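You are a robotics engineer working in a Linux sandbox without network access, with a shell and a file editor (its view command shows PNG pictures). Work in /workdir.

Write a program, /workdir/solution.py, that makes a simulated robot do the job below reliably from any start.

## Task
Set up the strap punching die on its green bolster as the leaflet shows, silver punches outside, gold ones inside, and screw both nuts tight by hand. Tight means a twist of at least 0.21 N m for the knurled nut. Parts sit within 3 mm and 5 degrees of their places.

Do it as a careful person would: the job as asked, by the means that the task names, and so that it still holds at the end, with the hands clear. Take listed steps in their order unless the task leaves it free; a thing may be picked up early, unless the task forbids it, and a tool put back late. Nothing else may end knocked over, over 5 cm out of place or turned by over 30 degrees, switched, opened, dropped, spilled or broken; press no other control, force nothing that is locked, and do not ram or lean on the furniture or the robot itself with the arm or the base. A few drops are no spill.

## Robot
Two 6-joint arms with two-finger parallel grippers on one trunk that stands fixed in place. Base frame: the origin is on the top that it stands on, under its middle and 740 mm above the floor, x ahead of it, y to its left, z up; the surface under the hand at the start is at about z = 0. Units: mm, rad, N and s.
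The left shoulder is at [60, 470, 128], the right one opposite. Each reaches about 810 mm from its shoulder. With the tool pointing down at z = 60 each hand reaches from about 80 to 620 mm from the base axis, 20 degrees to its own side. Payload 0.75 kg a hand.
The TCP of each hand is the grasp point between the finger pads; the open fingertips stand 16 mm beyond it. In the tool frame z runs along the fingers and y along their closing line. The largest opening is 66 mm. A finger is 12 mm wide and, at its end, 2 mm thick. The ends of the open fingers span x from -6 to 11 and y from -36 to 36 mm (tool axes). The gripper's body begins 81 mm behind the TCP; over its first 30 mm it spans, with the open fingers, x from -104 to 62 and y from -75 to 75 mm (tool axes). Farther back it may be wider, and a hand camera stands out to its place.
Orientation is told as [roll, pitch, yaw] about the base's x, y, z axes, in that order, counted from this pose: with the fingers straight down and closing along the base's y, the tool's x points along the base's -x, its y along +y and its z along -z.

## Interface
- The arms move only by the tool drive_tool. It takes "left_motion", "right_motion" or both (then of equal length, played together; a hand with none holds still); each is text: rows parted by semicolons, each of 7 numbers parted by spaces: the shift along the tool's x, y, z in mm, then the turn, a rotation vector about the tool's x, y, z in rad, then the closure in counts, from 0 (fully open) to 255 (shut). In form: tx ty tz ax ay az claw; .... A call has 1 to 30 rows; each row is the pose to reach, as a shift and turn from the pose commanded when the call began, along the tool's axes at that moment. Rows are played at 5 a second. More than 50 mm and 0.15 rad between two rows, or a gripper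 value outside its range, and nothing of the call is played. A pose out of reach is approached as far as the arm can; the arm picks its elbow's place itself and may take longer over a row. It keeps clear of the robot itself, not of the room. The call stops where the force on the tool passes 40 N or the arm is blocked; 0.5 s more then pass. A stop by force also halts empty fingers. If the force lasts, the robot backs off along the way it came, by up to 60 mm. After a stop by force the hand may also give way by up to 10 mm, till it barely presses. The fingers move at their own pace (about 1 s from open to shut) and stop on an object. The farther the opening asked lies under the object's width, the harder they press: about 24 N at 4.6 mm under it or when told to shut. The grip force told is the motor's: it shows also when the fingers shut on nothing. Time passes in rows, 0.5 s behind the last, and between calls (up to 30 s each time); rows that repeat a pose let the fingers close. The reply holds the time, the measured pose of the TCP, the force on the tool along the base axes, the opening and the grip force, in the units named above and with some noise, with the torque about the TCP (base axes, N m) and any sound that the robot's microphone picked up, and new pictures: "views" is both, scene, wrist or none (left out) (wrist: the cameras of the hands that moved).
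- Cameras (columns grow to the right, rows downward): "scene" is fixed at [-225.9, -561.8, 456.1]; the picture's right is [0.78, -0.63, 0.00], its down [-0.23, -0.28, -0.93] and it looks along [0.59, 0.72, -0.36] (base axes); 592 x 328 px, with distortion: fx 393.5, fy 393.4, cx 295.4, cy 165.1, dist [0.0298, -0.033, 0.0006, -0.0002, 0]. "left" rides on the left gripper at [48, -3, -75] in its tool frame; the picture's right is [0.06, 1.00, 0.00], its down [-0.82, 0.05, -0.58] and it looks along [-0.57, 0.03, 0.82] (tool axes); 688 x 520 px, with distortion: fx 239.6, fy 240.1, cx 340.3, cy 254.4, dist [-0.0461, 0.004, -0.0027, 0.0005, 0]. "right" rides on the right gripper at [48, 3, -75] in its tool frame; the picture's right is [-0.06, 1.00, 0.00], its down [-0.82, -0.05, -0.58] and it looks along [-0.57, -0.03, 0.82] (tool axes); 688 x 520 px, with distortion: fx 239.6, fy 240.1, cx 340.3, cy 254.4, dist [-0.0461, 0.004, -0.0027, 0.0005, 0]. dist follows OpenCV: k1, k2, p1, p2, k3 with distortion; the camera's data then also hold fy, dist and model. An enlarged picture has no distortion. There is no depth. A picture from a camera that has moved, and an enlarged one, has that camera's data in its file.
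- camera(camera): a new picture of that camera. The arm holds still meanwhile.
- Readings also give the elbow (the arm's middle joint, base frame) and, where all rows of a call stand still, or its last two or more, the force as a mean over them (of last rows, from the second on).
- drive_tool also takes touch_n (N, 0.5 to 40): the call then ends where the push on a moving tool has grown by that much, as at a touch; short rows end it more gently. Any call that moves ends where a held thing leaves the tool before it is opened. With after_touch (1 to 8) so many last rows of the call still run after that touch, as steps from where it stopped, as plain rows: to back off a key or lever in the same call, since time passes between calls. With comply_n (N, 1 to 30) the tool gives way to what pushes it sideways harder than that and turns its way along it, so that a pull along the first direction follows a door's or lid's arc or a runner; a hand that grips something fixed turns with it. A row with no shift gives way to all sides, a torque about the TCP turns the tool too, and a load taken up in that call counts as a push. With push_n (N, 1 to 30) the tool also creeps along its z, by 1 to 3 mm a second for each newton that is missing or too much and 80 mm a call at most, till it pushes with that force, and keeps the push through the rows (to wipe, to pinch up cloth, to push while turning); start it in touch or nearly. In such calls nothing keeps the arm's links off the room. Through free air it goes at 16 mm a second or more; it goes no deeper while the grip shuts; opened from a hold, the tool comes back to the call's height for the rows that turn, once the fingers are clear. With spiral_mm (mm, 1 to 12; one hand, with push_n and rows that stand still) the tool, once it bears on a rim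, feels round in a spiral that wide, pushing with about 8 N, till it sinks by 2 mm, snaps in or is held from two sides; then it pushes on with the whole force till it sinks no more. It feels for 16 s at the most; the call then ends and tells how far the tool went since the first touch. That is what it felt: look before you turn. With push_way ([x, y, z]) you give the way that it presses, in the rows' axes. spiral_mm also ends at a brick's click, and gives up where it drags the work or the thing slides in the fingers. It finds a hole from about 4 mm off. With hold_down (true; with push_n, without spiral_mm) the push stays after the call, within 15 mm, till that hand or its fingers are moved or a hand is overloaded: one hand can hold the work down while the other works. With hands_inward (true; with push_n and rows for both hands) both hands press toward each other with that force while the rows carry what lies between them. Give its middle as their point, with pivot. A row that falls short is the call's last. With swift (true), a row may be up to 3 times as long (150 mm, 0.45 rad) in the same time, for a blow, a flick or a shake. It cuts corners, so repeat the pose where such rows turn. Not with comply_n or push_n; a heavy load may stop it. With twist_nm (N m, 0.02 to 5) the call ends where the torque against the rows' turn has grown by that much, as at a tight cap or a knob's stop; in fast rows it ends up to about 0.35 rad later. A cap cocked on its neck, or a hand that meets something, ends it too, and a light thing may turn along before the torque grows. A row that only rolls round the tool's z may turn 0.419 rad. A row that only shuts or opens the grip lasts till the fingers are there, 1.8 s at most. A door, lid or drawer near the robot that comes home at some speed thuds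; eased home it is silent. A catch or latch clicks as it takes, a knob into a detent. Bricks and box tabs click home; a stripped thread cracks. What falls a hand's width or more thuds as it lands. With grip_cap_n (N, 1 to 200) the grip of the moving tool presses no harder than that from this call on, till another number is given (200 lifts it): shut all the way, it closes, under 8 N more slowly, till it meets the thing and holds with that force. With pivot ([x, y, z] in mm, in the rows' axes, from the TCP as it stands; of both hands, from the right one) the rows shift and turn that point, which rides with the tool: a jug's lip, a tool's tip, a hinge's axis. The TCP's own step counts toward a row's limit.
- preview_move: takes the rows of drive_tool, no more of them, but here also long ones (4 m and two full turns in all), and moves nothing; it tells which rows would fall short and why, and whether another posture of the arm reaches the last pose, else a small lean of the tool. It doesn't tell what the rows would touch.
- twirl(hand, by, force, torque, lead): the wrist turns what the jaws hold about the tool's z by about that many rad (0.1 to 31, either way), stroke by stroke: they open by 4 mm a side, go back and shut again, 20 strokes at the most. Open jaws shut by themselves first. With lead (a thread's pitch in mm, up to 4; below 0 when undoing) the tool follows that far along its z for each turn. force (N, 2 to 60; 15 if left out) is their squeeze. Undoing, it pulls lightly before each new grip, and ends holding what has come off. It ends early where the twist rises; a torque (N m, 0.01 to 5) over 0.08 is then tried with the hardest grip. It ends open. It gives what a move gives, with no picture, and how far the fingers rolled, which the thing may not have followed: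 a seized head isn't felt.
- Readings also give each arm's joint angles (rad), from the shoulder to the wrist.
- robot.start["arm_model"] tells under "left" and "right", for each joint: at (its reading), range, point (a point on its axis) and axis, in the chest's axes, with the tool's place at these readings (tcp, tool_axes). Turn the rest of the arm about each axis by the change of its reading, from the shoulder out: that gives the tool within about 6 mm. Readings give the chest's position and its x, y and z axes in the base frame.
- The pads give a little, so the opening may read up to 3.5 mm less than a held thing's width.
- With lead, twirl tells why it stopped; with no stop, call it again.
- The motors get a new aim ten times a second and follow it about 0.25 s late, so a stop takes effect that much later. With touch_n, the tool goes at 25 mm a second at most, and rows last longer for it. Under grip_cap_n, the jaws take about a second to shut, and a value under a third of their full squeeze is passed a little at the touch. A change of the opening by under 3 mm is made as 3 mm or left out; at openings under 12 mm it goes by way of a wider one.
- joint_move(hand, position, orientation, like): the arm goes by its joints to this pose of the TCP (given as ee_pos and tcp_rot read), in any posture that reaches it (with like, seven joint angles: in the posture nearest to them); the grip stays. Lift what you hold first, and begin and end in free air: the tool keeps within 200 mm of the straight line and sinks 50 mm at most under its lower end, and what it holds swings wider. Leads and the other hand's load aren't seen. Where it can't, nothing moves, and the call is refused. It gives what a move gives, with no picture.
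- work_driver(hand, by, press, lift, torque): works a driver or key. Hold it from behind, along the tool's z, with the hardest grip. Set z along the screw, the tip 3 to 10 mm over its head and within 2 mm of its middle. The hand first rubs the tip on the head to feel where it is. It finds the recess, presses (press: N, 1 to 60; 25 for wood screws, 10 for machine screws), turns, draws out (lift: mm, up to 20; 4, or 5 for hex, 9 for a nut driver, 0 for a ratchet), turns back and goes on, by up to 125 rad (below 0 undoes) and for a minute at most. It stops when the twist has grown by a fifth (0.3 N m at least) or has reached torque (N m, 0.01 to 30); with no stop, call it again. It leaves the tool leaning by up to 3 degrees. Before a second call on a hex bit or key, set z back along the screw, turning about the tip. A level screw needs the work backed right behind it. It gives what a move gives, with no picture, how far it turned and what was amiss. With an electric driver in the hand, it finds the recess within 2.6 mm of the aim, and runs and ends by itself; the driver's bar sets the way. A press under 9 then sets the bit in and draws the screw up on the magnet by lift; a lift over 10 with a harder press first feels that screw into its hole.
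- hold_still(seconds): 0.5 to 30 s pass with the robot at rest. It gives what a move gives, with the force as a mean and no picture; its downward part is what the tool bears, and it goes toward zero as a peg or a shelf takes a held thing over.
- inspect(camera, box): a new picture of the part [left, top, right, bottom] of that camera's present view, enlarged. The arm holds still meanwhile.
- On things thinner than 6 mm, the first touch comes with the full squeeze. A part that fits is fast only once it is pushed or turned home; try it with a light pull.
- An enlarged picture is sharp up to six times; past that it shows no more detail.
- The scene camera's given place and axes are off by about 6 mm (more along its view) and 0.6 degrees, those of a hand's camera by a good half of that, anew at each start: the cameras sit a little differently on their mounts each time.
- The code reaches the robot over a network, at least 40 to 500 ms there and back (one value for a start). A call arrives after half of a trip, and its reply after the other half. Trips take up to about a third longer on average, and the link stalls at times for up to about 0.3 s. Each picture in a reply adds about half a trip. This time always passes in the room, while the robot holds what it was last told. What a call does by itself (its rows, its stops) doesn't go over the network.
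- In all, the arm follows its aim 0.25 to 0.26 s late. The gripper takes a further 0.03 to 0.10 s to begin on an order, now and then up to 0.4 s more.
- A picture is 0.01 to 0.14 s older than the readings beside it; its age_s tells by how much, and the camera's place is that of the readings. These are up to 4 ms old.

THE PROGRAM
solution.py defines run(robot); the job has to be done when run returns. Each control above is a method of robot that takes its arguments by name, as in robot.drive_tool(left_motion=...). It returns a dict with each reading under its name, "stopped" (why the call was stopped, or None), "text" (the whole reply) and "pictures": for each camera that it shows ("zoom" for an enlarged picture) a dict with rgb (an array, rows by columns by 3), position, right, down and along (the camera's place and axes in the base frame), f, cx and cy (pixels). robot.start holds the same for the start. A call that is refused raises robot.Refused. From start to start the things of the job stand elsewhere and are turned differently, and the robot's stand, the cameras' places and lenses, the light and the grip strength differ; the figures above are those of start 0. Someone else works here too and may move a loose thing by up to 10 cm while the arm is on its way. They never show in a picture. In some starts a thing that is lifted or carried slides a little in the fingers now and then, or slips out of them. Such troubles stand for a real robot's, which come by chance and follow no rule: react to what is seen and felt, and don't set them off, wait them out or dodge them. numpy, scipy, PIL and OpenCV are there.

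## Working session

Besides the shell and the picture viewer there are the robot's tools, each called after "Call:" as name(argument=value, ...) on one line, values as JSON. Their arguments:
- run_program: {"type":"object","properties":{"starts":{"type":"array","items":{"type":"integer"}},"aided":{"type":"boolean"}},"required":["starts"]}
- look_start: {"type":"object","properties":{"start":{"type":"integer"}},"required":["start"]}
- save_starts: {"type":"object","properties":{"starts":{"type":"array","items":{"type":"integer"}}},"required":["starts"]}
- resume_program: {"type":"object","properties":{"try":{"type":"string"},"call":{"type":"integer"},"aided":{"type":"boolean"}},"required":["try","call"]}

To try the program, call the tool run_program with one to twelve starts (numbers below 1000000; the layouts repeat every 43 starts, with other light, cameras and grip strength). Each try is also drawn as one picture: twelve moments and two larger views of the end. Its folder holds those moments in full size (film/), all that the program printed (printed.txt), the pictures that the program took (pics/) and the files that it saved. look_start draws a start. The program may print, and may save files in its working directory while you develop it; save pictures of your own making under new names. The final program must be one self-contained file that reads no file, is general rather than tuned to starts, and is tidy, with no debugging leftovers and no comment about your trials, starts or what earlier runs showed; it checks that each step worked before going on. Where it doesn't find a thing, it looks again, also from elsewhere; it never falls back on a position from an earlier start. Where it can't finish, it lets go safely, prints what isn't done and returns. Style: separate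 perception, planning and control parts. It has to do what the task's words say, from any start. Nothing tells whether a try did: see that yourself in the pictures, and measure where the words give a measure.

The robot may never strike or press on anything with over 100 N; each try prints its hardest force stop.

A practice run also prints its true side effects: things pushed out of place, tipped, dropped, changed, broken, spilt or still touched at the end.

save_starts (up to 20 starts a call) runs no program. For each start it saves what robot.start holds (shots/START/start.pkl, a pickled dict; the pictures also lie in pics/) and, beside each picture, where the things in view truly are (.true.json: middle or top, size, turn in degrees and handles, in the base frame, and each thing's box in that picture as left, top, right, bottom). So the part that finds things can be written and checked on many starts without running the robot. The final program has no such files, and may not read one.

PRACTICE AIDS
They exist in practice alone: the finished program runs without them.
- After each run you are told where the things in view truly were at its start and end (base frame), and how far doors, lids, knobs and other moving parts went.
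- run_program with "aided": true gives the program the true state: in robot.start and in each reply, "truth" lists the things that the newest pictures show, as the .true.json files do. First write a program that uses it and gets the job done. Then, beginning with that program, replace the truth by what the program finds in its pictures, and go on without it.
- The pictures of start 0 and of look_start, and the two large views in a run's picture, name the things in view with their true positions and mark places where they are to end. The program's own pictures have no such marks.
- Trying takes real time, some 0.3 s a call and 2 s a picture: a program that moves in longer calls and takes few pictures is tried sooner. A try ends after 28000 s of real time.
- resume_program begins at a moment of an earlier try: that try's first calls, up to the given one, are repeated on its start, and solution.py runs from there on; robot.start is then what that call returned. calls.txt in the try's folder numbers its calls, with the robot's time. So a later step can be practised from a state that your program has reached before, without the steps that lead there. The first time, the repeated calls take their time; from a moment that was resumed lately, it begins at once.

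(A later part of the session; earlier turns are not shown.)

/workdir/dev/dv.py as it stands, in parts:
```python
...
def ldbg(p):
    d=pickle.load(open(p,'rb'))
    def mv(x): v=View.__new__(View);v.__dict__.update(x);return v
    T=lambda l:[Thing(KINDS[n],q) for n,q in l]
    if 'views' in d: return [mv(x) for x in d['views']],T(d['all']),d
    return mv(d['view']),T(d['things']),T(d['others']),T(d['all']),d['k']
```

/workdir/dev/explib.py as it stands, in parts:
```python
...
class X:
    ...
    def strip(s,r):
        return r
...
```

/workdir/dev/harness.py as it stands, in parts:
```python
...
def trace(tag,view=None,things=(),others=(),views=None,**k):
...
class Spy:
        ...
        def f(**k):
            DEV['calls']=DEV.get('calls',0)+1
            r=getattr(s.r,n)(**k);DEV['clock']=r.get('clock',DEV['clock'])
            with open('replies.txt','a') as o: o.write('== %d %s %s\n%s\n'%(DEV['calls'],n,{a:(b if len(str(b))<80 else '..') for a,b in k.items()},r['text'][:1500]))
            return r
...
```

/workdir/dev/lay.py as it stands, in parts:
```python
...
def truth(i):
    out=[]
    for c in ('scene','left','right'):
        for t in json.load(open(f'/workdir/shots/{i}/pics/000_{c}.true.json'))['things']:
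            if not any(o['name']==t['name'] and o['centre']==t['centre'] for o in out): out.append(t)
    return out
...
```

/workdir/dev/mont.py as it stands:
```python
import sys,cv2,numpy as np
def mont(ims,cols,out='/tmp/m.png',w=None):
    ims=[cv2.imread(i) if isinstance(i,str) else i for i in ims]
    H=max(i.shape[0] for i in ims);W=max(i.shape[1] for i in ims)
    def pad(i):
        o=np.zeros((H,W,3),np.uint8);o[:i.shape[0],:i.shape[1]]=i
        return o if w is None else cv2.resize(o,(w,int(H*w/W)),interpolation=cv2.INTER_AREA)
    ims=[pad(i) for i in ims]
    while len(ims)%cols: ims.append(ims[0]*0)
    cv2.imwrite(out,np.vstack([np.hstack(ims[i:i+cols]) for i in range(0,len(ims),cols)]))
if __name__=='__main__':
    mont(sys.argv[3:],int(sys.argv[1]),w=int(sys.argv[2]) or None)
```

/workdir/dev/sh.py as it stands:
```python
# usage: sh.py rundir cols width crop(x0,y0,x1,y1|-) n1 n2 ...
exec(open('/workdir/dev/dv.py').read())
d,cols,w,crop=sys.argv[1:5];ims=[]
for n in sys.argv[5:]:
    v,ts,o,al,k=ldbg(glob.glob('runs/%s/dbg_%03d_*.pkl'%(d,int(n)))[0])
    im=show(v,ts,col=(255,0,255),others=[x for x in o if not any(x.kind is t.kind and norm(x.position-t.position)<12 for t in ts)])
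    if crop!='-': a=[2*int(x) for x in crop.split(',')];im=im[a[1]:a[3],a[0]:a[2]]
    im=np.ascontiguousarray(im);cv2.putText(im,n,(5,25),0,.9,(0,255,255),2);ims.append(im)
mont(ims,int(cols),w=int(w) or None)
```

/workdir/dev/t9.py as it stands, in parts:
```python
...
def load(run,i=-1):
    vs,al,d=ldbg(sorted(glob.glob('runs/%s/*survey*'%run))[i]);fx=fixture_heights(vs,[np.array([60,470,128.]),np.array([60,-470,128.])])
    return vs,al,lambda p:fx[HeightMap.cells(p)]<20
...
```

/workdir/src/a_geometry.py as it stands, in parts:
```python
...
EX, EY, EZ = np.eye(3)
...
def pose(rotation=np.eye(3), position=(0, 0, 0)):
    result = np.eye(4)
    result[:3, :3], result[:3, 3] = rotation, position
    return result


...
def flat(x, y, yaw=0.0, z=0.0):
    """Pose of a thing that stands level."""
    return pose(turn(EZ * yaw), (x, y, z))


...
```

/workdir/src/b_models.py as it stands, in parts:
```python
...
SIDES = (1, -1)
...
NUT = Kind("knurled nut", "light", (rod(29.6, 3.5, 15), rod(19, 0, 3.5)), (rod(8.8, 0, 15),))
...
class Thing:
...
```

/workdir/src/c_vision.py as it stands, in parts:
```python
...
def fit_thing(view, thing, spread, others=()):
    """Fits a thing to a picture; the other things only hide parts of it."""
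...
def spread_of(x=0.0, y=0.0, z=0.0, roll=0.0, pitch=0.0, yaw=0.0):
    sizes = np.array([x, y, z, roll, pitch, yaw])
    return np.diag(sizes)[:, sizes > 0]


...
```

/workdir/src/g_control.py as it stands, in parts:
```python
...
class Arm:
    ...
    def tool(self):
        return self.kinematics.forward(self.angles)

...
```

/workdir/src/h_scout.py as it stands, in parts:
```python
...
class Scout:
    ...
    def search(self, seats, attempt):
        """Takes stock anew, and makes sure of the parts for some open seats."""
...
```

```bash
cd /workdir && rm -rf keep/src_017 && cp -r src keep/src_017 && python3 dev/sum.py 017_start0 017_start7 017_start2 017_start6 017_start8 017_start9 | cut -c1-520
```

```text
== 017_start0
 S
15 t119 pad l,0 c6.13 DRAG p7p6p6
21 t172 pad l,0 c0.17 p7p7p6h9h9Lh9 d3.1 H3/11 ck0.73(-0.5,-0.3,-0.5)
37 t210 peg r,11 c3.82 p5p5p4h8h8Lh9 d0.0 h9 d6.4 H3/22 ck0.61(0.2,0.3,0.3)
56 t260 peg r,45 c8.11 p5p4p4h8h9Lh9Lh8 d4.8 H1/4 ck0.57(0.1,-0.5,0.4)
75 t311 bush l,0 c0.52 p6p5p5h8h7Lh7 d5.7 H0/5 ck0.61(0.1,-0.2,0.1)
91 t368 bush l,11 c2.33 p6p6p5h6h5Lh6h5Lh5 d0.3 h6 d6.5 H8/7 ck0.68(-0.7,0.2,1.0)
115 t441 plate l,0 c5.21 p7p7p7h9h7Lh8 d4.9 H3/7 ck0.73(-0.1,0.3,-0.3)
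131 t488 punch r,11 c2.04 p4p4p4h8h8Lh8Lh8 d3.7 H4/23 ck0.49(0.5,0.5,-0.0)
150 t540 punch r,24 c3.36 p4p4p4h7h8Lh8Lh7 d0.6 h8 d7.9 H2/23 ck0.56(0.1,0.5,0.3)
172 t585 punch r,11 c1.35 p4p4p4h8h8Lh8Lh9 d3.8 H4/8 ck0.55(0.2,0.4,0.2)
191 t630 punch r,35 c4.95 p4p4p4h9h8Lh9 d5.3 H3/6 ck0.54(0.1,0.3,0.3)
207 t672 spring l,0 c1.81 p6p6p6h8h9Lh8 d3.5 H2/20 ck0.63(0.2,-1.1,-1.1)
223 t727 spring l,0 c2.03 p6p6p6h9h9Lh9 d6.0 H2/7 ck0.60(0.3,-0.3,-0.6)
239 t771 bar l,0 c0.14 p4p5p5h9h9Lh9 d2.5 H6/4 ck0.52(0.2,-0.2,-1.9)
255 t809 nut r,0 c1.09 p5p4p4h8h9Lh9Lh9Lh9 d1.5 h9 d1.6 h9Lh9 d2.2 h9 d8.3 H2/18
287 t874 nut l c0.79 p5p5p3 n7.2 n6.3 n5.0 n4.3 n2.8 n1.9 n0.7! n-0.3 T0.10! n-0.1 T0.21! n-0.1 T0.39 ck0.62(0.0,0.6,-0.6)
365 t1103 nut l,24 c3.31 p4p3p3h8h8Lh8 d3.0 H5/7
379 t1155 nut l c0.01 p6p5p3 n6.8 n6.0 n4.6 n3.5 n2.4 n1.3 n0.1! n-1.1 T0.33 ck0.59(-0.1,0.6,-0.6)
== 017_start7
 S
15 t136 pad r,0 c0.10 p7p0 [18:cutting pad is not where it was] S X0.74@217,-4,6/0.8
36 t284 pad r,0 c2.22 p7p7p6h9h9Lh9 d3.6 H1/16 ck0.74(-0.4,0.5,-0.7)
52 t338 peg r,0 c0.96 p6p5p5h9h9Lh9 d0.7 h9 d7.9 H3/12 ck0.65(0.4,0.3,0.0)
71 t385 peg r,0 c2.51 p6p6p5h9h9Lh9Lh9 d0.7 h9 d7.5 H3/20 ck0.65(0.3,0.5,-0.0)
93 t438 bush l,0 c0.96 p6p5p5h8h7Lh8 d7.8 H0/4 ck0.68(1.0,-0.0,0.5)
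109 t498 bush l,24 c3.34 p5p5p6h9h9Lh9 d3.9 H4/5 ck0.59(0.2,-0.2,0.3)
125 t548 plate l,0 c1.15 p7p7p7h9h8Lh8 d5.2 H4/3 ck0.79(0.3,-0.4,-0.6)
141 t598 punch r,0 c0.08 p3p3p4h9h9Lh8 d3.9 H4/11 ck0.48(0.2,0.2,-0.3)
157 t652 punch r,0 c0.51 p3p3p4h9h8Lh8Lh7 d1.9 h8 d9.5 H5/16 ck0.40(0.1,-0.1,-0.5)
179 t706 punch r,0 c0.10 p4p3p4h7h7Lh7Lh8 d5.9 H5/14 ck0.51(0.1,-0.3,-0.0)
198 t757 punch r,11 c0.81 p3p4p4h7h8Lh8 d7.5 H3/9 ck0.53(0.2,0.6,0.5)
214 t802 spring l,0 c0.42 p6p6p5h9h9Lh9Lh9 d3.5 H2/7 ck0.63(0.9,-0.7,-1.1)
233 t864 spring l,24 c3.34 p6p6p5h8h8Lh8 d3.5 H5/4 ck0.52(0.4,-1.0,-1.0)
249 t918 bar r,0 c0.82 p4p5p5h9h9Lh9Lh9 d1.8 h9 d6.2 H3/20 ck0.50(-0.6,0.3,-0.2)
271 t984 nut r,0 c0.57 p6p6p5h8h9Lh9Lh9 d3.7 H3/13
288 t1034 nut r c0.01 p6p6p5 n8.5 n7.4 n5.7 n4.0 n3.8 n2.2 n1.2! n-0.6 T0.36 ck0.73(-0.5,-0.2,-0.5)
342 t1224 nut r,24 c2.66 p5p5p4h8h8Lh8 d1.9 h8 d2.8 H2/20
359 t1280 nut l c0.01 p6p6p5 n7.4 n6.2 n5.4 n4.3 n2.7 n2.0 n0.9! n-0.9 T-0.02! n0.1 T0.15! n-1.2 T0.19! n-0.6 T0.39 ck0.55(-0.1,0.3,-0.5)
== 017_start2
 S
15 t128 pad l,0 c0.10 p7p7p7h9h9Lh9Lh9Lh9 d3.0 H1/14 ck0.76(-0.1,-0.3,-0.9)
37 t206 peg r,0 c1.45 p6p6p5h9h8Lh7Lh8Lh7 d4.0 H3/21 ck0.61(0.1,-0.0,-0.2)
59 t271 peg l,35 c5.65 p5p4p4h8h7Lh8Lh8 d4.0 H1/19 ck0.60(0.5,-0.4,0.4)
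78 t350 bush r,0 c0.56 p6p6p5h8h8Lh9 d7.2 H1/6 ck0.65(-0.1,0.5,0.8)
94 t412 bush l,0 c0.56 p6p5p5h8h7Lh8 d6.2 H1/4 ck0.61(0.3,-0.0,0.1)
110 t472 plate l,0 c1.22 p8p7p7h9h7Lh8Lh8 d3.4 H4/3 ck0.80(-0.0,0.3,-0.6)
129 t522 punch r,11 c0.75 p4p4p5h8h8Lh8Lh8 d3.2 H3/4 ck0.52(-0.3,0.3,0.6)
148 t577 punch r,11 c1.79 p5p5p5h8h9Lh8Lh8 d4.6 H3/22 ck0.52(0.3,0.6,0.5)
167 t623 punch r,0 c0.08 p4p3p4h8h8Lh8Lh9 d2.5 h8 d10.6 H3/19 ck0.54(-0.0,0.6,-0.1)
189 t680 punch r,24 c2.73 p4p4p4h9h9Lh9Lh8Lh9Lh9 d5.0 H6/4 ck0.57(0.2,0.3,0.9)
214 t740 spring l,0 c0.59 p0 [216:die spring is not where it was] S X0.70@434,34,20/0.0 X0.73@220,170,20/0.0
234 t854 spring l,0 c0.42 p6p6p6h9h9Lh9 d4.6 H3/11 ck0.64(0.9,-1.3,0.1)
250 t906 spring l,11 c1.94 p6p6p5h8h8Lh9Lh9 d4.0 H5/5 ck0.59(0.5,-1.2,-0.5)
269 t957 bar r,11 c1.48 p5p5p6h9h9Lh9Lh9Lh9 d1.3 h9 d6.4 H2/27 ck0.56(-0.3,0.4,0.4)
294 t1020 nut r,0 c0.55 p6p6p5h9h9Lh9Lh9 d1.2 h9 d1.3 h9Lh9Lh9 d1.8 h9 d7.7 H3/14
326 t1087 nut r c0.00 p6p6p5 n7.8 n8.3 n6.0 n5.6 n5.1 n2.9 n1.6! n0.2 T0.02! n-0.3 T0.03! n0.4 T0.17! n-0.2 T0.16! n0.9 T0.08 ck0.73(0.4,0.8,0.9)
428 t1341 nut l,12 c3.33 p6p6p6h9h9Lh8Lh9Lh9 d7.1 H2/15
448 t1416 nut l c0.02 p6p6p6 n7.5 n6.2 n5.4 n4.3 n3.0 n2.1 n1.1! n-0.8 T0.40 ck0.59(0.0,0.5,-1.1)
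== 017_start6
 S
15 t114 pad l,0 c4.37 p7p7p7h8h9
23 t171 pad r,0 c0.13 p7p6p6h9h9Lh9 d4.3 H1/7 ck0.73(-0.5,-0.6,-0.4)
39 t219 peg r,0 c0.94 p6p5p4h9h9Lh8Lh9 d0.4 h7 d4.4 H2/14 ck0.65(0.3,0.6,0.2)
61 t264 peg r,0 c1.05 p5p5p5h9h8Lh8Lh8 d5.5 H2/9 ck0.63(-0.3,0.3,-0.7)
80 t310 bush r,0 c1.20 p6p5p5h7h7Lh9 d7.2 H-0/6 ck0.57(-0.4,-0.2,1.2)
96 t360 bush l,11 c6.37 p6p6p6h9h9Lh9 d1.7 h9 d9.8 H4/5 ck0.60(0.2,-0.2,1.2)
115 t417 plate r,0 c1.28 p7p7p7h9h8Lh7 d6.5 H3/7 ck0.70(0.1,0.2,0.1)
131 t469 punch r,0 c0.03 p4p3p4h7h7Lh7Lh7 d5.7 H3/10 ck0.38(0.4,1.0,-0.4)
150 t515 punch r,0 c0.54 p3p3p4 [156:right arm did not arrive: stopped in row 8 (ri] S X0.47@393,-315,53/0.0
171 t605 punch r,0 c0.53 p3p3p4h7h7Lh7Lh6 d4.5 H5/15 ck0.33(-0.6,-0.1,1.4)
190 t656 punch r,0 c0.48 p3p3p4h8h7Lh7Lh7Lh6Lh7Lh8 d5.3 H5/14 ck0.44(-0.5,-0.0,-0.1)
218 t715 punch r,0 c0.50 p3p2p4h8h7Lh8Lh8Lh8 d3.9 H4/5 ck0.41(0.1,0.8,-0.1)
240 t766 spring l,11 c1.16 p6p6p6h9h8Lh8Lh8 d1.3 h8 d10.2 H5/5 ck0.58(1.4,-0.5,0.5)
262 t828 spring r,0 c2.16 p6p5p5h9h9Lh9 d8.9 H2/14 ck0.62(-0.4,0.2,-0.2)
278 t886 bar r,0 c0.17 p5p5p5h9h9Lh8 d8.1 H4/7 ck0.47(-0.2,0.3,-1.9)
294 t922 nut r,0 c0.41 p5p5p4h7h9Lh9Lh9Lh9 d6.7 H2/8
314 t968 nut r c0.00 p6p5p4 n6.8 n4.7 n3.2 n3.0 n2.3 n0.9 n-0.3! n-2.4 T0.03! n1.3 T0.07! n-1.4 T0.11! n-2.2 T0.14! n-1.6 T0.11! n-2.5 T0.12! n-1.4 T0.02! n-2.0 T0.15! n-0.8 T0.10! n1.4 T0.12! n1.4 T0.10! n-6.0 [487:knurled nut has not stayed on its stud] S X0.57@233,-219,9/0.0 X0.11@314,-22,120/0.0 X0.65@317,-200,109/0.0
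506 t1414 nut r c0.00 p6p5p4 n1.1! n-1.8 T0.13! n-1.8 T0.35 ck0.69(-0.0,0.6,1.9)
542 t1498 nut r,11 c1.28 p5p4p4h8h8Lh9Lh8Lh9 d0.7 h9 d1.8 h9Lh9Lh9Lh8Lh9 d1.8 h9 d1.8 h9Lh8Lh9Lh9 d1.9 h9 d1.9 h9Lh9Lh9Lh9Lh9 d1.8 h8 d8.3 H3/9
616 t1618 nut r c0.04 p5p4p4 n9.4 n8.3 n7.0 n5.7 n4.9 n4.0 n2.8! n1.4 T0.29! n1.7 T0.35 ck0.71(-0.2,-0.1,2.9) [688:knurled nut does not show in its place] S X0.59@316,-23,109/0.0
701 t1885 nut r c0.00 p5p4p4 n-0.4! n-0.6 T0.38 ck0.72(0.3,0.2,0.6)
== 017_start8
 S
15 t113 pad l,11 c5.91 p7p7p6h9h9
23 t173 pad r,0 c0.51 p7p7p6h9h9Lh9 d4.9 H1/6 ck0.76(-0.4,-0.5,-0.9)
39 t226 peg r,0 c0.89 p6p5p5h9h8Lh8 d4.2 H2/4 ck0.62(0.3,0.2,-0.6)
55 t271 peg r,0 c1.09 p6p5p5h9h8Lh8Lh8 d0.0 h7 d-0.1 h8Lh8Lh9Lh8Lh8 d2.1 h9 d6.0 H5/6 ck0.62(-0.2,-0.1,-0.4)
95 t348 bush r,0 c0.44 p6p5p5h7h7Lh8 d5.6 H4/5 ck0.60(0.2,-0.2,0.2)
111 t397 bush r,0 c0.48 p6p5p5h9h8Lh9 d7.5 H-0/5 ck0.57(0.8,0.1,0.2)
127 t443 plate l,0 c4.36 p8p7p7h9h9
135 t480 plate r,0 c0.13 p7p7p7h9h8Lh8 d6.5 H3/3 ck0.76(0.2,-0.4,-0.4)
151 t538 punch r,0 c0.02 p4p3p4h8h8Lh8 d5.7 H3/13 ck0.47(-0.4,0.1,-0.4)
167 t582 punch r,0 c0.51 p3p3p4 [173:right arm did not arrive: stopped in row 6 (ri] S X0.56@360,-376,53/0.0
188 t670 punch r,0 c0.51 p3p4p4h8h8Lh8 d3.8 H4/13 ck0.48(0.0,0.4,-0.4)
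204 t716 punch r,0 c0.47 p3p3p4h8h8Lh8 d4.2 H4/13 ck0.52(-0.5,-0.2,-0.1)
220 t754 punch r,0 c0.50 p3p3p4h6h8Lh8Lh8Lh8Lh8 d7.3 H3/8 ck0.52(-0.0,0.1,0.1)
245 t808 spring r,0 c0.77 p6p6p6h9h9Lh8 d5.9 H4/5 ck0.66(0.7,1.6,-0.8)
261 t852 spring r,11 c3.48 p5p5p5h8h9Lh8Lh9 d5.9 H2/9 ck0.59(0.0,-0.4,-1.4)
280 t911 bar r,0 c0.69 p5p5p5h9h9Lh9Lh9Lh9 d1.2 h8 d8.2 H3/15 ck0.53(0.2,0.3,-1.3)
305 t957 nut r,0 c0.41 p6p5p4h8h9Lh9Lh9Lh9Lh9 d4.5 H0/21
328 t1011 nut r c0.00 p5p5p4 n7.8 n6.7 n6.0 n4.6 n3.4 n2.9 n1.4! n0.9 T0.34 ck0.75(-0.3,-0.3,-0.2)
382 t1173 nut r,11 c1.64 p6p5p5h9h9Lh9Lh9Lh9Lh9Lh8 d7.1 H3/14
408 t1239 nut r c0.01 p6p5p4 n6.8 n5.7 n1.1 [426:knurled nut has not stayed on its stud] S X0.23@477,-596,15/90. X0.69@315,-202,113/0.0
442 t1381 nut r c0.01 p6p6p4 n4.6 n2.8 n2.0 n0.5 n1.6! n-0.1 T0.33 ck0.71(-0.5,-0.2,-0.4)
== 017_start9
 S
15 t107 pad r,0 c0.15 p7p7p7h9h9Lh9Lh9 d1.8 h9 d1.6 h9Lh9Lh9 d1.4 h9 d1.3 h9Lh9 d1.7 h9 d1.4 h9Lh9Lh9Lh9Lh9Lh9 d1.4 h9 d1.4 h9Lh9Lh9Lh9Lh9Lh9Lh9 d1.7 h9 d1.5 h9Lh9Lh9Lh9Lh9Lh9 d1.5 h9 d1.2 h9Lh9 d1.1 h9 d1.3 h9Lh9Lh9Lh9Lh9Lh9Lh9Lh9 d1.7 h9 d1.6 h9Lh9Lh9 d0.5 h9 d0.5  [169:cutting pad would not go into place]h9h9 S X0.65@140,43,5/0.4
189 t427 pad r,0 c0.12 p7p7p7h9h9Lh9Lh9Lh9 d4.4 H2/10 ck0.76(0.5,0.5,-0.8)
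211 t487 peg r,0 c0.59 p5p5p5h9h9Lh9Lh9 d4.8 H3/14 ck0.64(0.1,0.6,0.2)
230 t529 peg r,0 c0.97 p6p6p5h9h8Lh8Lh8 d3.6 H3/8 ck0.63(-0.3,-0.1,-0.4)
249 t576 bush r,11 c1.18 p5p5p6h9h9Lh9Lh9 d7.7 H0/5 ck0.54(0.1,-0.1,1.5)
268 t632 bush l,11 c1.18 p5p5p5h9h9Lh9 d1.9 h9 d12.0 H4/5 ck0.55(0.2,0.2,1.1)
287 t682 plate l,0 c4.63 p7p7p7h9h9
295 t712 plate r,0 c0.13 p7p7p7h9h8Lh8 d5.6 H3/7 ck0.75(-0.2,0.2,-0.1)
311 t762 punch r,0 c0.02 p3p4p5h7h8Lh8 d5.1 H4/15 ck0.48(0.2,0.2,0.5)
327 t804 punch r,0 c0.17 p4p4p4h7h7Lh8Lh8 d4.5 H4/8 ck0.47(0.1,0.7,-0.1)
346 t847 punch r,0 c0.48 p3p3p4h9h7Lh7Lh7Lh8 d7.0 H4/13 ck0.55(-0.4,0.1,-0.4) [368:ilver punch was found] S X0.12@319,-70,82/0.0 X0.24@317,-26,59/180 X0.27@318,-166,58/84. X0.32@281,-165,30/84. X0.33@278,-66,30/84. X0.26@318,-10,30/84.
424 t1116 punch None cinf  [425:silver punch cannot be reached] S X0.13@315,-69,99/0.0 [469:left arm did not arrive: stopped in row 15 (le] S X0.57@250,-427,53/0.0
484 t1305 punch r,0 c0.50 p3p4p4h9h8Lh8Lh8 d6.0 H3/11 ck0.53(0.3,0.3,0.1)
503 t1353 spring l,11 c1.18 p5p5p5h8h8Lh8 d3.7 H5/4 ck0.58(1.0,-1.0,0.5)
519 t1400 spring l,0 c4.45 p6p6p5h8h8
527 t1429 spring r,0 c0.44 p6p6p6h9h9Lh9Lh9 d4.0 H3/12 ck0.62(-0.2,1.2,0.1)
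546 t1488 bar r,24 c4.81 p5p5p4h8h8Lh8 d5.7 H2/5 ck0.56(0.4,1.2,-0.2)
562 t1522 nut r,0 c0.41 p6p4p4h9h9Lh9Lh9 d1.9 h9 d1.9 h9Lh9Lh9 d2.0 h9 d1.9 h9Lh9 d2.1 h9 d2.1 h9Lh9Lh9Lh9 d2.0 h9 d8.3 H2/18
618 t1610 nut r c0.00 p5p5p4 n7.2 n7.0 n4.9 n4.4 n4.0 n2.8 n1.6! n0.1 T0.21! n-1.4 T0.40 ck0.73(-0.6,-0.3,-0.4)
677 t1772 nut r,0 c0.41 p5p5p4h8h9Lh9Lh9Lh9 d5.8 H2/12
697 t1826 nut r c0.00 p6p5p4 n7.0 n5.8 n4.1 n2.9 n1.9 n0.3 n-0.1! n-0.6 T0.11! n-0.0 T0.34 ck0.72(-0.0,-0.1,0.7)
```

```bash
cd /workdir && cat > dev/tw.py <<'E'
import sys,re
for d in sys.argv[1:]:
    print('==',d);line=''
    for l in open('/workdir/runs/%s/trace.txt'%d):
        p=l.split();tag=p[3];g=lambda k:re.search(k+r'=(\[[^\]]*\]|\S+)',l).group(1)
        if tag=='twist': line+=' %.0f/%.0f'%(100*float(g('twist')),float(g('lag')))
        elif tag=='stroke' and 'stopped=None' not in l:
            if line: print(line)
            line='%s %s stop@%.2f:'%(p[0],p[1],float(g('roll')))
        elif tag=='plan' and line: print(line+' |');line=''
    print(line)
E
python3 dev/tw.py 017_start0 017_start7 017_start2 017_start6 017_start8 017_start9; grep -h "finger_force" runs/017_start6/replies.txt | tail -3 | cut -c1-200; for s in 0 7 2 6 8 9; do grep -h -o "right_finger_force: [0-9.]*" runs/017_start$s/replies.txt | awk '$2>10{s+=$2;n++}END{print s/n}'; done
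```

```text
== 017_start0
324 c528 stop@1.63: 6/25 27/38 20/36 21/39 22/31 22/32 19/31 10/24
338 c545 stop@-2.44: 14/16 23/30 30/34 28/38 29/29 33/32 30/31 27/32 24/30 21/27
354 c564 stop@-2.30: 14/18 23/33 39/42 |
414 c656 stop@1.34: 9/22 27/37 33/42 31/47 33/46
== 017_start7
326 c543 stop@1.75: 11/24 23/39 28/39 27/41 33/44 29/46 31/45 36/53 |
396 c647 stop@1.56: 4/25 16/33 11/30 13/36 11/29 15/27 11/29 -2/16
410 c664 stop@-2.59: 8/24 22/39 22/37 25/41 26/38 17/32 20/32 15/23
424 c680 stop@-2.47: 9/5 25/18 27/19 30/23 28/27 21/14 23/18 24/13 19/16
438 c696 stop@-2.41: 18/11 28/26 39/34
== 017_start2
361 c589 stop@1.55: 12/26 15/39 14/35 11/27 2/22
372 c603 stop@-2.57: 3/9 20/20 21/19 17/18 13/12 13/17 15/12 12/14 11/8 3/1
388 c621 stop@-2.54: 6/16 24/31 24/29 29/34 17/23
399 c635 stop@-2.41: 9/23 25/38 27/36 26/40 25/33 21/35 22/30 16/29
413 c652 stop@-2.40: 5/6 25/21 26/19 30/28 23/19 22/21 8/12 |
482 c754 stop@1.39: 15/24 17/35 19/34 28/43 27/43 32/49 40/52
== 017_start6
347 c585 stop@1.54: 14/28 12/26 8/31 11/32 10/30 3/26
359 c600 stop@-2.52: 15/11 18/22 15/18 19/16 15/14 14/14 14/14 10/8 7/6
374 c617 stop@-2.48: 11/-7 14/1 16/3 19/2 25/8 11/4
384 c629 stop@-2.44: 12/-3 18/7 26/19 26/13 14/9
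393 c640 stop@-2.43: 9/-2 20/11 19/11 23/8 22/12 11/5
403 c652 stop@-2.42: 7/9 17/16 22/14 25/19 12/14
413 c664 stop@-1.93: 15/-3 21/10 19/7 21/15 16/9 20/10 18/7 15/8 12/3 2/-12
427 c680 stop@-2.46: 13/13 20/28 26/22 21/22 20/22 16/20 15/16
439 c694 stop@-1.89: 11/-5 17/10 20/4 20/8 17/-2 17/-2 14/4 13/-1 13/-6 15/-1 10/-7
454 c711 stop@-2.40: 5/16 26/31 22/37 21/28 19/28 21/30 17/29 18/25 18/24 12/16
470 c730 stop@-2.42: 4/-2 21/10 20/15 19/9 20/12 20/4 11/1 12/0 21/12 10/1
484 c746 stop@-2.36: |
514 c833 stop@-2.73: 11/31 24/40 25/43 17/37 22/41 25/44 21/40 18/39 18/40 17/36 13/35
531 c853 stop@-2.36: 9/10 19/22 35/35 |
653 c991 stop@1.54: 16/21 19/31 17/33 22/31 18/33 19/33 26/39 26/38 30/38 26/41 27/45 29/36
671 c1012 stop@-1.22: 10/8 12/11 18/16 22/19 22/27 23/25 26/28 27/36 35/40 |
711 c1095 stop@-2.72: 7/14 13/22 14/20 13/23 21/29 23/28 20/38 24/37 27/35 33/43 31/44 38/47
== 017_start8
365 c614 stop@1.42: 13/25 15/34 26/35 24/38 29/34 27/42 28/46 29/40 34/45 |
468 c785 stop@1.37: 6/28 26/42 26/42 33/47
== 017_start9
652 c919 stop@1.26: 10/28 19/41 32/49 30/45 29/48 30/45 28/41 21/40
666 c936 stop@-2.39: 9/26 22/41 40/54 |
731 c1029 stop@1.54: 8/44 18/50 22/58 26/61 17/59 17/58 11/45
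742 c1042 stop@-2.54: 11/37 29/51 34/64
right_finger_force: 0.0
left_finger_force: 0.0
right_finger_force: 0.0
24.0344
33.0107
29.0034
26.9298
32.9833
33.011
```

```bash
cd /workdir && python3 - <<'E'
import pickle
t=pickle.load(open('runs/016_start6/truth.pkl','rb'))
for k,v in t.items():
    for x in v or []:
        if 'nut' in x['name']: print(x);break
    else: continue
    break
E
grep -l twirl dev/*.py; sed -n '347,372p' runs/017_start6/trace.txt | cut -c1-170; ls runs/017_start6/state_* | sed 's/.*state_//' | sort -n | tr '\n' ' '; sed -n '583,587p' runs/017_start6/calls.txt | cut -c1-150
```

```text
{'name': 'knurled nut', 'centre': [232.0, -227.0, 8.0], 'size': [30.0, 30.0, 15.0], 'yaw': -20.0, 'tilt': 0, 'foot_top_z': [0.0, 15.0]}
347 c585 t1092 stroke stopped=stopped in row 25 (right hand): the torque grew by the amount asked; the commanded pose is now the measured one roll=1.54 at=[ 317.27 -199.2
348 c588 t1096 seat off=[-3.81  0.57 -0.33]
349 c588 t1096 nut support=0.81 at=[ 2.28 -0.58 -2.43]
350 c588 t1096 miss miss=[-1.9  -0.54 -0.94]
351 c589 t1100 miss miss=[-1.79 -1.66 -6.09]
352 c590 t1104 miss miss=[-1.79 -1.96 -4.79]
353 c593 t1110 twist twist=0.14 lag=27.61 roll=-2811.78 at=[ 316.17 -199.35  123.04] w=28.90
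354 c594 t1111 twist twist=0.12 lag=26.21 roll=-2795.38 at=[ 316.37 -199.35  123.04] w=28.90
355 c595 t1112 twist twist=0.08 lag=30.75 roll=-2784.92 at=[ 316.37 -199.35  123.05] w=28.90
356 c596 t1112 twist twist=0.11 lag=32.29 roll=-2771.47 at=[ 316.37 -199.35  123.05] w=28.90
357 c597 t1113 twist twist=0.10 lag=30.16 roll=-2754.33 at=[ 316.27 -199.35  123.05] w=28.90
358 c598 t1114 twist twist=0.03 lag=26.39 roll=-2735.56 at=[ 316.27 -199.35  123.05] w=28.90
359 c600 t1116 stroke stopped=stopped in row 3 (right hand): the torque grew by the amount asked; the commanded pose is now the measured one roll=-2.52 at=[ 317.77 -198.7
360 c603 t1119 seat off=[ 0.04  0.35 -2.04]
361 c603 t1119 nut support=0.77 at=[-0.15  0.59  1.34]
362 c603 t1119 miss miss=[ 0.82  1.   -2.54]
363 c604 t1123 miss miss=[ 1.13  0.5  -1.93]
364 c605 t1126 miss miss=[ 0.83 -0.2   0.07]
365 c607 t1129 twist twist=0.15 lag=11.14 roll=-2797.15 at=[ 315.97 -199.46  120.43] w=28.90
366 c608 t1130 twist twist=0.18 lag=22.18 roll=-2793.20 at=[ 315.97 -199.46  120.43] w=28.90
367 c609 t1131 twist twist=0.15 lag=18.20 roll=-2774.22 at=[ 315.87 -199.46  120.43] w=28.90
368 c610 t1132 twist twist=0.19 lag=15.73 roll=-2756.74 at=[ 315.87 -199.45  120.43] w=28.90
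369 c611 t1133 twist twist=0.15 lag=13.92 roll=-2739.94 at=[ 315.87 -199.45  120.53] w=28.90
370 c612 t1134 twist twist=0.14 lag=14.49 roll=-2725.50 at=[ 315.87 -199.45  120.53] w=28.90
371 c613 t1134 twist twist=0.14 lag=13.96 roll=-2709.97 at=[ 315.87 -199.45  120.53] w=28.90
372 c614 t1135 twist twist=0.10 lag=7.67 roll=-2688.68 at=[ 315.87 -199.35  120.53] w=28.90
56.pkl 72.pkl 96.pkl 128.pkl 158.pkl 186.pkl 218.pkl 243.pkl 272.pkl 322.pkl 352.pkl 390.pkl 423.pkl 459.pkl 489.pkl 510.pkl 534.pkl 816.pkl 868.pkl 934.pkl 1076.pkl 583 1083.0 s drive_tool
584 1090.6 s drive_tool
585 1091.5 s drive_tool
586 1093.0 s drive_tool
587 1095.8 s drive_tool
```

```bash
cd /workdir && python3 dev/sh.py 017_start6 3 500 200,100,500,330 348 360 375 471 485 486 2>&1 | tail -1; sed -n '483,488p' runs/017_start6/trace.txt | cut -c1-170;  sed -n '420,426p' runs/017_start8/trace.txt | cut -c1-170
```

```text
483 c744 t1283 twist twist=0.10 lag=1.29 roll=-2651.29 at=[ 316.97 -199.16  121.23] w=28.90
484 c746 t1285 stroke stopped=stopped in row 4 (right hand): the torque grew by the amount asked; the commanded pose is now the measured one roll=-2.36 at=[ 322.47 -199.0
485 c749 t1288 seat off=[-4.52  0.76 -0.22]
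486 c749 t1288 nut support=0.38 at=[ 0.72 -0.09 -5.96]
487 c749 t1288 setback what=the knurled nut has not stayed on its stud
488 c779 t1337 found kind=punch stand scores=[(0.98, 373, -331), (0.43, 275, -598), (0.18, 329, -505)]
420 c684 t1271 nut support=0.82 at=[ 1.52 -0.68  5.68]
421 c684 t1271 miss miss=[-1.58 -0.95  2.53]
422 c685 t1275 miss miss=[-0.88 -0.16 -0.74]
423 c688 t1283 stroke stopped=None roll=2.79 at=[ 315.   -202.02  126.36] twist=0.02
424 c691 t1288 seat off=[-3.27  0.09 -0.2 ]
425 c691 t1288 nut support=0.37 at=[ 0.78 -0.51  1.09]
426 c691 t1288 setback what=the knurled nut has not stayed on its stud
```

```bash
cd /workdir && python3 dev/sh.py 017_start6 2 760 - 348 349 360 486
```

```text
(no output)
```

View /tmp/m.png

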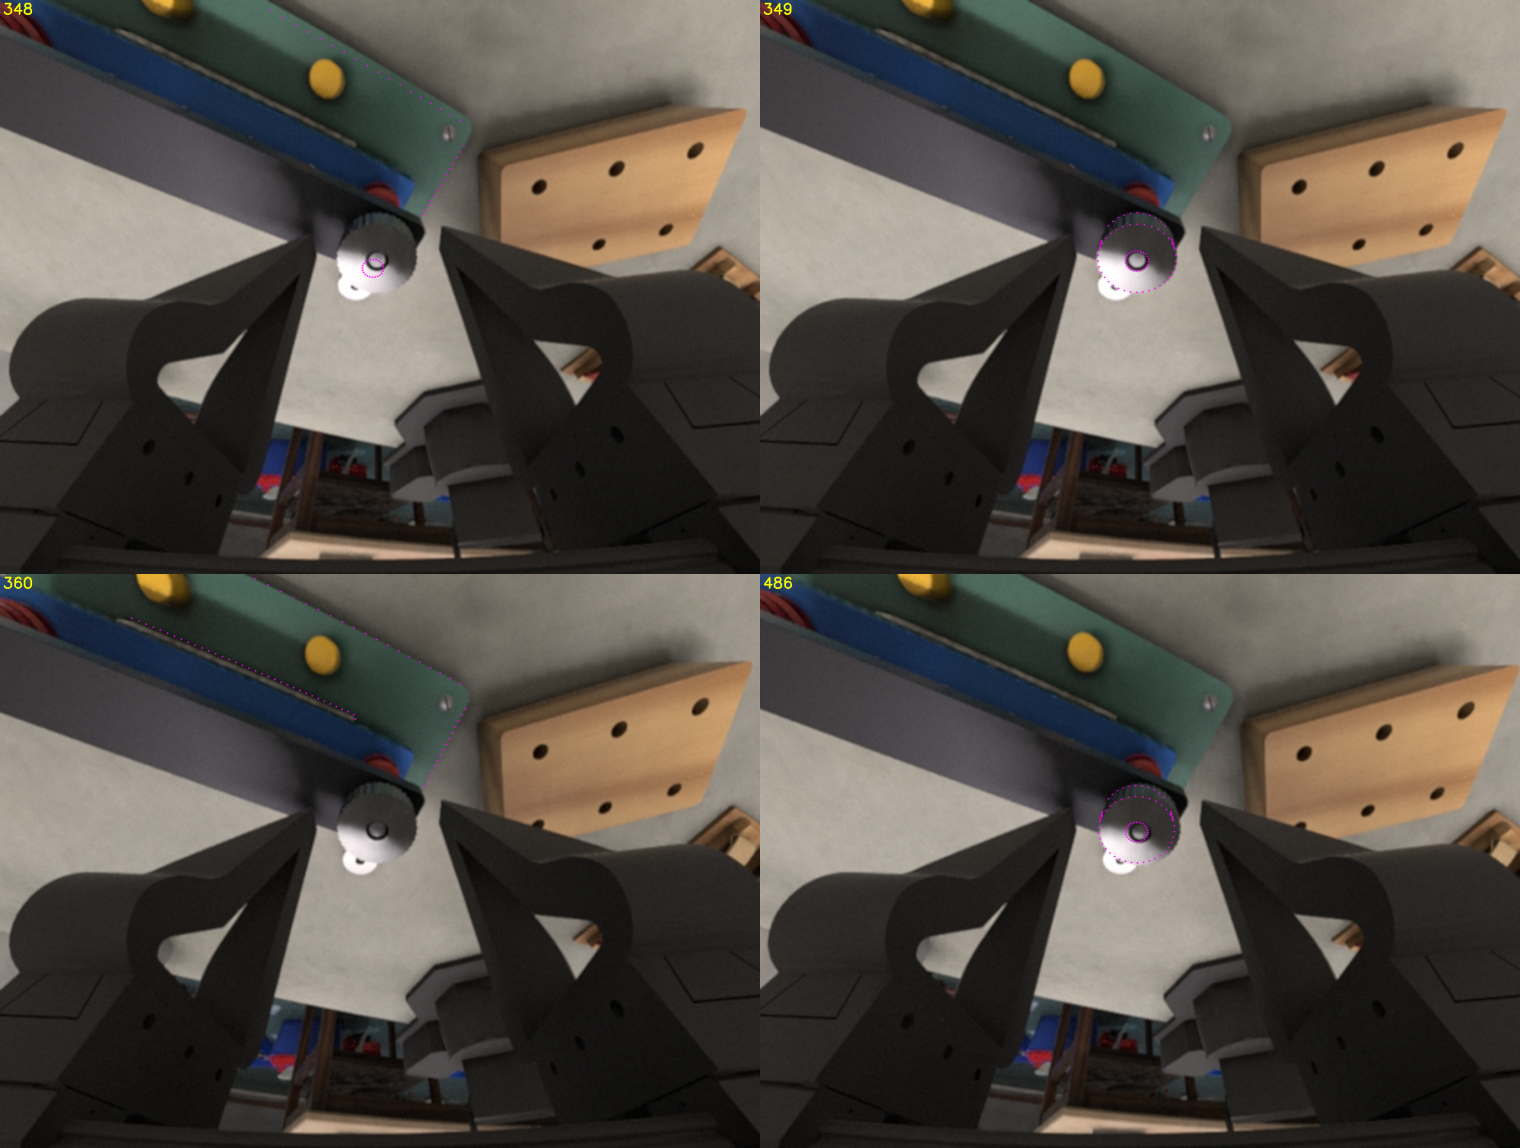

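```bash
cd /workdir && cat > dev/t16.py <<'E'
exec(open('/workdir/dev/dv.py').read())
import re
rows=[]
for d in sorted(glob.glob('runs/01[57]_start*')):
    L=open(d+'/trace.txt').read().split('\n');cur=None
    for l in L:
        p=l.split()
        if len(p)<4: continue
        g=lambda k:re.search(k+r'=(\[[^\]]*\]|\S+)',l).group(1)
        if p[3]=='nut': last=int(p[0]);cur=None
        if p[3]=='twist':
            if cur is None:
                v,ts,o,al,k=ldbg(glob.glob(d+'/dbg_%03d_nut.pkl'%last)[0]);b=al[0]
                seat=min((b.pose@flat(0,s*88,0,100.0) for s in SIDES),key=lambda f:norm(f[:3,3]-ts[0].position))
                oth=[x for x in al if x.kind is not NUT]
                f1=fit_thing(v,Thing(NUT,seat),spread_of(1.5,1.5,0.01,0.005,0.005),oth)
                f2=fit_thing(v,Thing(NUT,f1.pose),spread_of(1.5,1.5,2,0.005,0.005),oth)
                at=np.array([float(x) for x in g('at').strip('[]').split()]);R=v.tool[:3,:3]
                cur=dict(n=d[5:8]+d[14:]+':'+str(last),x=R.T@(f1.pose[:3,3]+EZ*9-at),x2=R.T@(f2.pose[:3,3]+EZ*9-at),s=f1.support,s2=f2.support,off=(f1.pose-seat)[:3,3],t=[],w=g('w') if 'w=' in l else '');rows.append(cur)
            cur['t'].append(float(g('twist')))
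for r in sorted(rows,key=lambda r:r['x'][0]): print(r['n'].ljust(9),'in tool',r['x'].round(1),'free z',r['x2'].round(1),'sup %.2f %.2f'%(r['s'],r['s2']),'off',r['off'][:2].round(1),'peak %.2f n%d'%(max(r['t']),len(r['t'])),r['w'])
E
python3 dev/t16.py
```

```text
0172:415  in tool [-2.5 -0.5 14.1] free z [-2.3 -0.4 13.7] sup 0.92 0.92 off [-0.8  0.8] peak 0.30 n7 29.00
0170:416  in tool [-1.5  0.5 16.4] free z [-1.9  0.6 17.3] sup 0.84 0.81 off [1.1 0.1] peak 0.33 n5 28.30
0172:363  in tool [-1.5 -0.4 19.4] free z [-1.1 -0.4 18.7] sup 0.80 0.91 off [-0.6  0.9] peak 0.15 n5 28.70
0177:328  in tool [-1.1 -0.3 16.4] free z [-1.4 -0.3 17. ] sup 0.78 0.83 off [-0.1  0. ] peak 0.36 n8 28.40
0170:326  in tool [-1.   0.1 19.7] free z [-1.4  0.1 20.5] sup 0.83 0.89 off [0.6 0.5] peak 0.27 n8 28.90
0176:655  in tool [-1.  -0.3 19.6] free z [-0.7 -0.3 18.9] sup 0.90 0.94 off [0.2 0.3] peak 0.30 n12 28.90
0176:713  in tool [-0.7 -0.4 18.4] free z [-0.7 -0.4 18.2] sup 0.85 0.83 off [0.2 0.5] peak 0.38 n12 28.50
0153:539  in tool [-0.7  0.  11.9] free z [-0.7  0.  11.8] sup 0.86 0.86 off [-0.  -0.5] peak 0.34 n3 28.90
0178:367  in tool [-0.7  0.3 18.5] free z [-0.7  0.3 18.4] sup 0.89 0.90 off [ 0.2 -0.7] peak 0.34 n9 28.00
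0177:412  in tool [-0.7  0.2 13. ] free z [-0.6  0.2 12.7] sup 0.85 0.84 off [-0.1  0.4] peak 0.26 n8 29.00
0176:415  in tool [-0.6 -0.4 13.7] free z [-0.9 -0.4 14.2] sup 0.80 0.83 off [0.3 1. ] peak 0.21 n10 28.90
0153:503  in tool [-0.5 -0.3 12.1] free z [-0.1 -0.4 11.3] sup 0.76 0.90 off [ 0.2 -0.5] peak 0.25 n14 29.00
0154:328  in tool [-0.5  0.4 14.4] free z [-0.2  0.4 13.8] sup 0.83 0.89 off [-0.5  1.6] peak 0.37 n4 28.50
0176:673  in tool [-0.5 -0.3 13. ] free z [-0.3 -0.3 12.6] sup 0.85 0.85 off [0.1 0.3] peak 0.35 n9 28.50
0179:654  in tool [-0.4 -0.1 18.4] free z [-0.5 -0.1 18.5] sup 0.90 0.90 off [-0.7 -0.4] peak 0.32 n8 28.80
0179:744  in tool [-0.4  0.1 13.3] free z [-0.6  0.  13.6] sup 0.90 0.90 off [-0.3 -0.1] peak 0.34 n3 28.80
0177:426  in tool [-0.3  0.2 11.4] free z [-0.9  0.2 12.5] sup 0.77 0.88 off [-0.1  0.6] peak 0.30 n9 29.00
0153:521  in tool [-0.3  0.2 11.7] free z [-0.4  0.2 11.8] sup 0.81 0.83 off [-0.2 -0.4] peak 0.30 n14 29.00
0172:374  in tool [-0.3 -0.6 11.6] free z [-0.2 -0.6 11.5] sup 0.86 0.84 off [-0.9  0.9] peak 0.21 n10 29.00
0176:441  in tool [-0.2 -0.3 13.3] free z [-0.3 -0.3 13.5] sup 0.73 0.76 off [0.1 0.7] peak 0.20 n11 28.90
0155:456  in tool [-0.1  0.2 13.7] free z [-0.4  0.2 14. ] sup 0.86 0.88 off [ 0. -0.] peak 0.37 n3 28.90
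0176:472  in tool [-0.1 -0.6 12.1] free z [-0.5 -0.5 12.8] sup 0.82 0.82 off [0.3 1. ] peak 0.21 n10 28.90
0151:537  in tool [-0.   0.2 12.8] free z [-0.5  0.3 13.6] sup 0.82 0.82 off [ 0.6 -0.3] peak 0.31 n14 29.00
0172:484  in tool [ 0.   0.2 14.8] free z [-0.1  0.2 15.1] sup 0.87 0.86 off [-0.  -0.2] peak 0.40 n7 28.10
0179:668  in tool [ 0.1  0.3 13.8] free z [-0.3  0.2 14.4] sup 0.83 0.87 off [-0.6 -0.6] peak 0.40 n3 28.50
0172:390  in tool [ 0.1 -0.7 12.5] free z [ 0.  -0.7 12.6] sup 0.86 0.84 off [-0.8  1. ] peak 0.29 n5 29.00
0176:376  in tool [ 0.2 -0.5 11.7] free z [ 0.  -0.5 12. ] sup 0.80 0.81 off [0.2 0.8] peak 0.25 n6 28.90
0170:340  in tool [ 0.3  0.2 14.3] free z [ 0.3  0.3 14.4] sup 0.88 0.90 off [0.6 0.4] peak 0.33 n10 28.90
0179:733  in tool [ 0.4  0.2 13.1] free z [ 0.3  0.2 13.2] sup 0.93 0.90 off [-0.2 -0.2] peak 0.26 n7 28.80
0155:392  in tool [ 0.4 -0.4 17.3] free z [ 0.6 -0.3 17. ] sup 0.86 0.86 off [-0.4  0.6] peak 0.40 n3 28.90
0151:440  in tool [ 0.5 -0.4 12.1] free z [ 0.3 -0.4 12.6] sup 0.78 0.82 off [0.4 0.8] peak 0.22 n14 29.20
0153:430  in tool [ 0.5 -0.3 14.5] free z [ 0.2 -0.4 15.1] sup 0.69 0.75 off [-0.3  0.4] peak 0.39 n3 28.20
0177:398  in tool [ 0.6  0.3 16.1] free z [ 0.1  0.4 16.9] sup 0.87 0.93 off [-0.2  0.7] peak 0.16 n8 29.00
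0176:533  in tool [ 0.7 -0.5 13.1] free z [ 0.5 -0.5 13.5] sup 0.70 0.76 off [0.3 1. ] peak 0.35 n3 28.90
0176:386  in tool [ 0.7 -0.3 12.5] free z [ 0.5 -0.3 12.8] sup 0.72 0.76 off [-0.   0.9] peak 0.26 n5 28.90
0170:356  in tool [ 0.8  0.4 12.1] free z [ 0.7  0.4 12.3] sup 0.81 0.84 off [0.5 0.6] peak 0.39 n3 28.90
0176:395  in tool [ 0.9 -0.4 12.9] free z [ 0.7 -0.4 13.3] sup 0.72 0.81 off [0.3 0.9] peak 0.23 n6 28.90
0176:456  in tool [ 0.9 -0.3 11.5] free z [ 0.9 -0.3 11.7] sup 0.73 0.73 off [0.2 0.9] peak 0.26 n10 28.90
0176:349  in tool [ 1.  -0.1 14. ] free z [ 0.1 -0.2 15.4] sup 0.69 0.78 off [0.3 0.7] peak 0.14 n6 28.90
0178:470  in tool [ 1.2  0.2 14.8] free z [ 1.2  0.2 14.9] sup 0.89 0.89 off [ 0.8 -0.6] peak 0.33 n4 28.30
0176:361  in tool [ 1.3 -0.7 11.4] free z [ 1.1 -0.7 11.8] sup 0.71 0.69 off [0.3 1.2] peak 0.19 n9 28.90
0151:576  in tool [ 1.4 -0.1 11.3] free z [ 1.1 -0.1 11.7] sup 0.83 0.80 off [ 0.7 -0.1] peak 0.37 n3 28.80
0176:516  in tool [ 1.4 -0.4 15. ] free z [ 1.2 -0.4 15.4] sup 0.75 0.82 off [0.2 0.9] peak 0.25 n11 28.90
0177:440  in tool [ 1.5  0.2 12.1] free z [ 1.3  0.2 12.5] sup 0.82 0.87 off [-0.3  0.6] peak 0.39 n3 28.70
0176:429  in tool [ 1.5 -0.5 13.3] free z [ 1.3 -0.5 13.7] sup 0.78 0.82 off [0.2 1. ] peak 0.26 n7 28.90
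0151:556  in tool [ 1.7  0.3 13.7] free z [ 1.4  0.4 14.3] sup 0.85 0.88 off [0.4 0. ] peak 0.33 n14 29.00
0151:458  in tool [ 1.8 -0.2 11. ] free z [ 1.5 -0.2 11.5] sup 0.81 0.82 off [0.5 0.9] peak 0.42 n7 28.40
0176:405  in tool [ 1.9 -0.4 13.6] free z [ 1.6 -0.4 14. ] sup 0.75 0.77 off [0.4 1. ] peak 0.25 n5 28.90
0172:401  in tool [ 2.9 -0.4 12.1] free z [ 3.  -0.4 11.8] sup 0.85 0.85 off [-0.9  0.6] peak 0.27 n8 29.00
0154:402  in tool [ 3.7 -0.4 12.1] free z [ 3.8 -0.4 11.7] sup 0.89 0.91 off [-1.2  0.1] peak 0.35 n3 28.80
```

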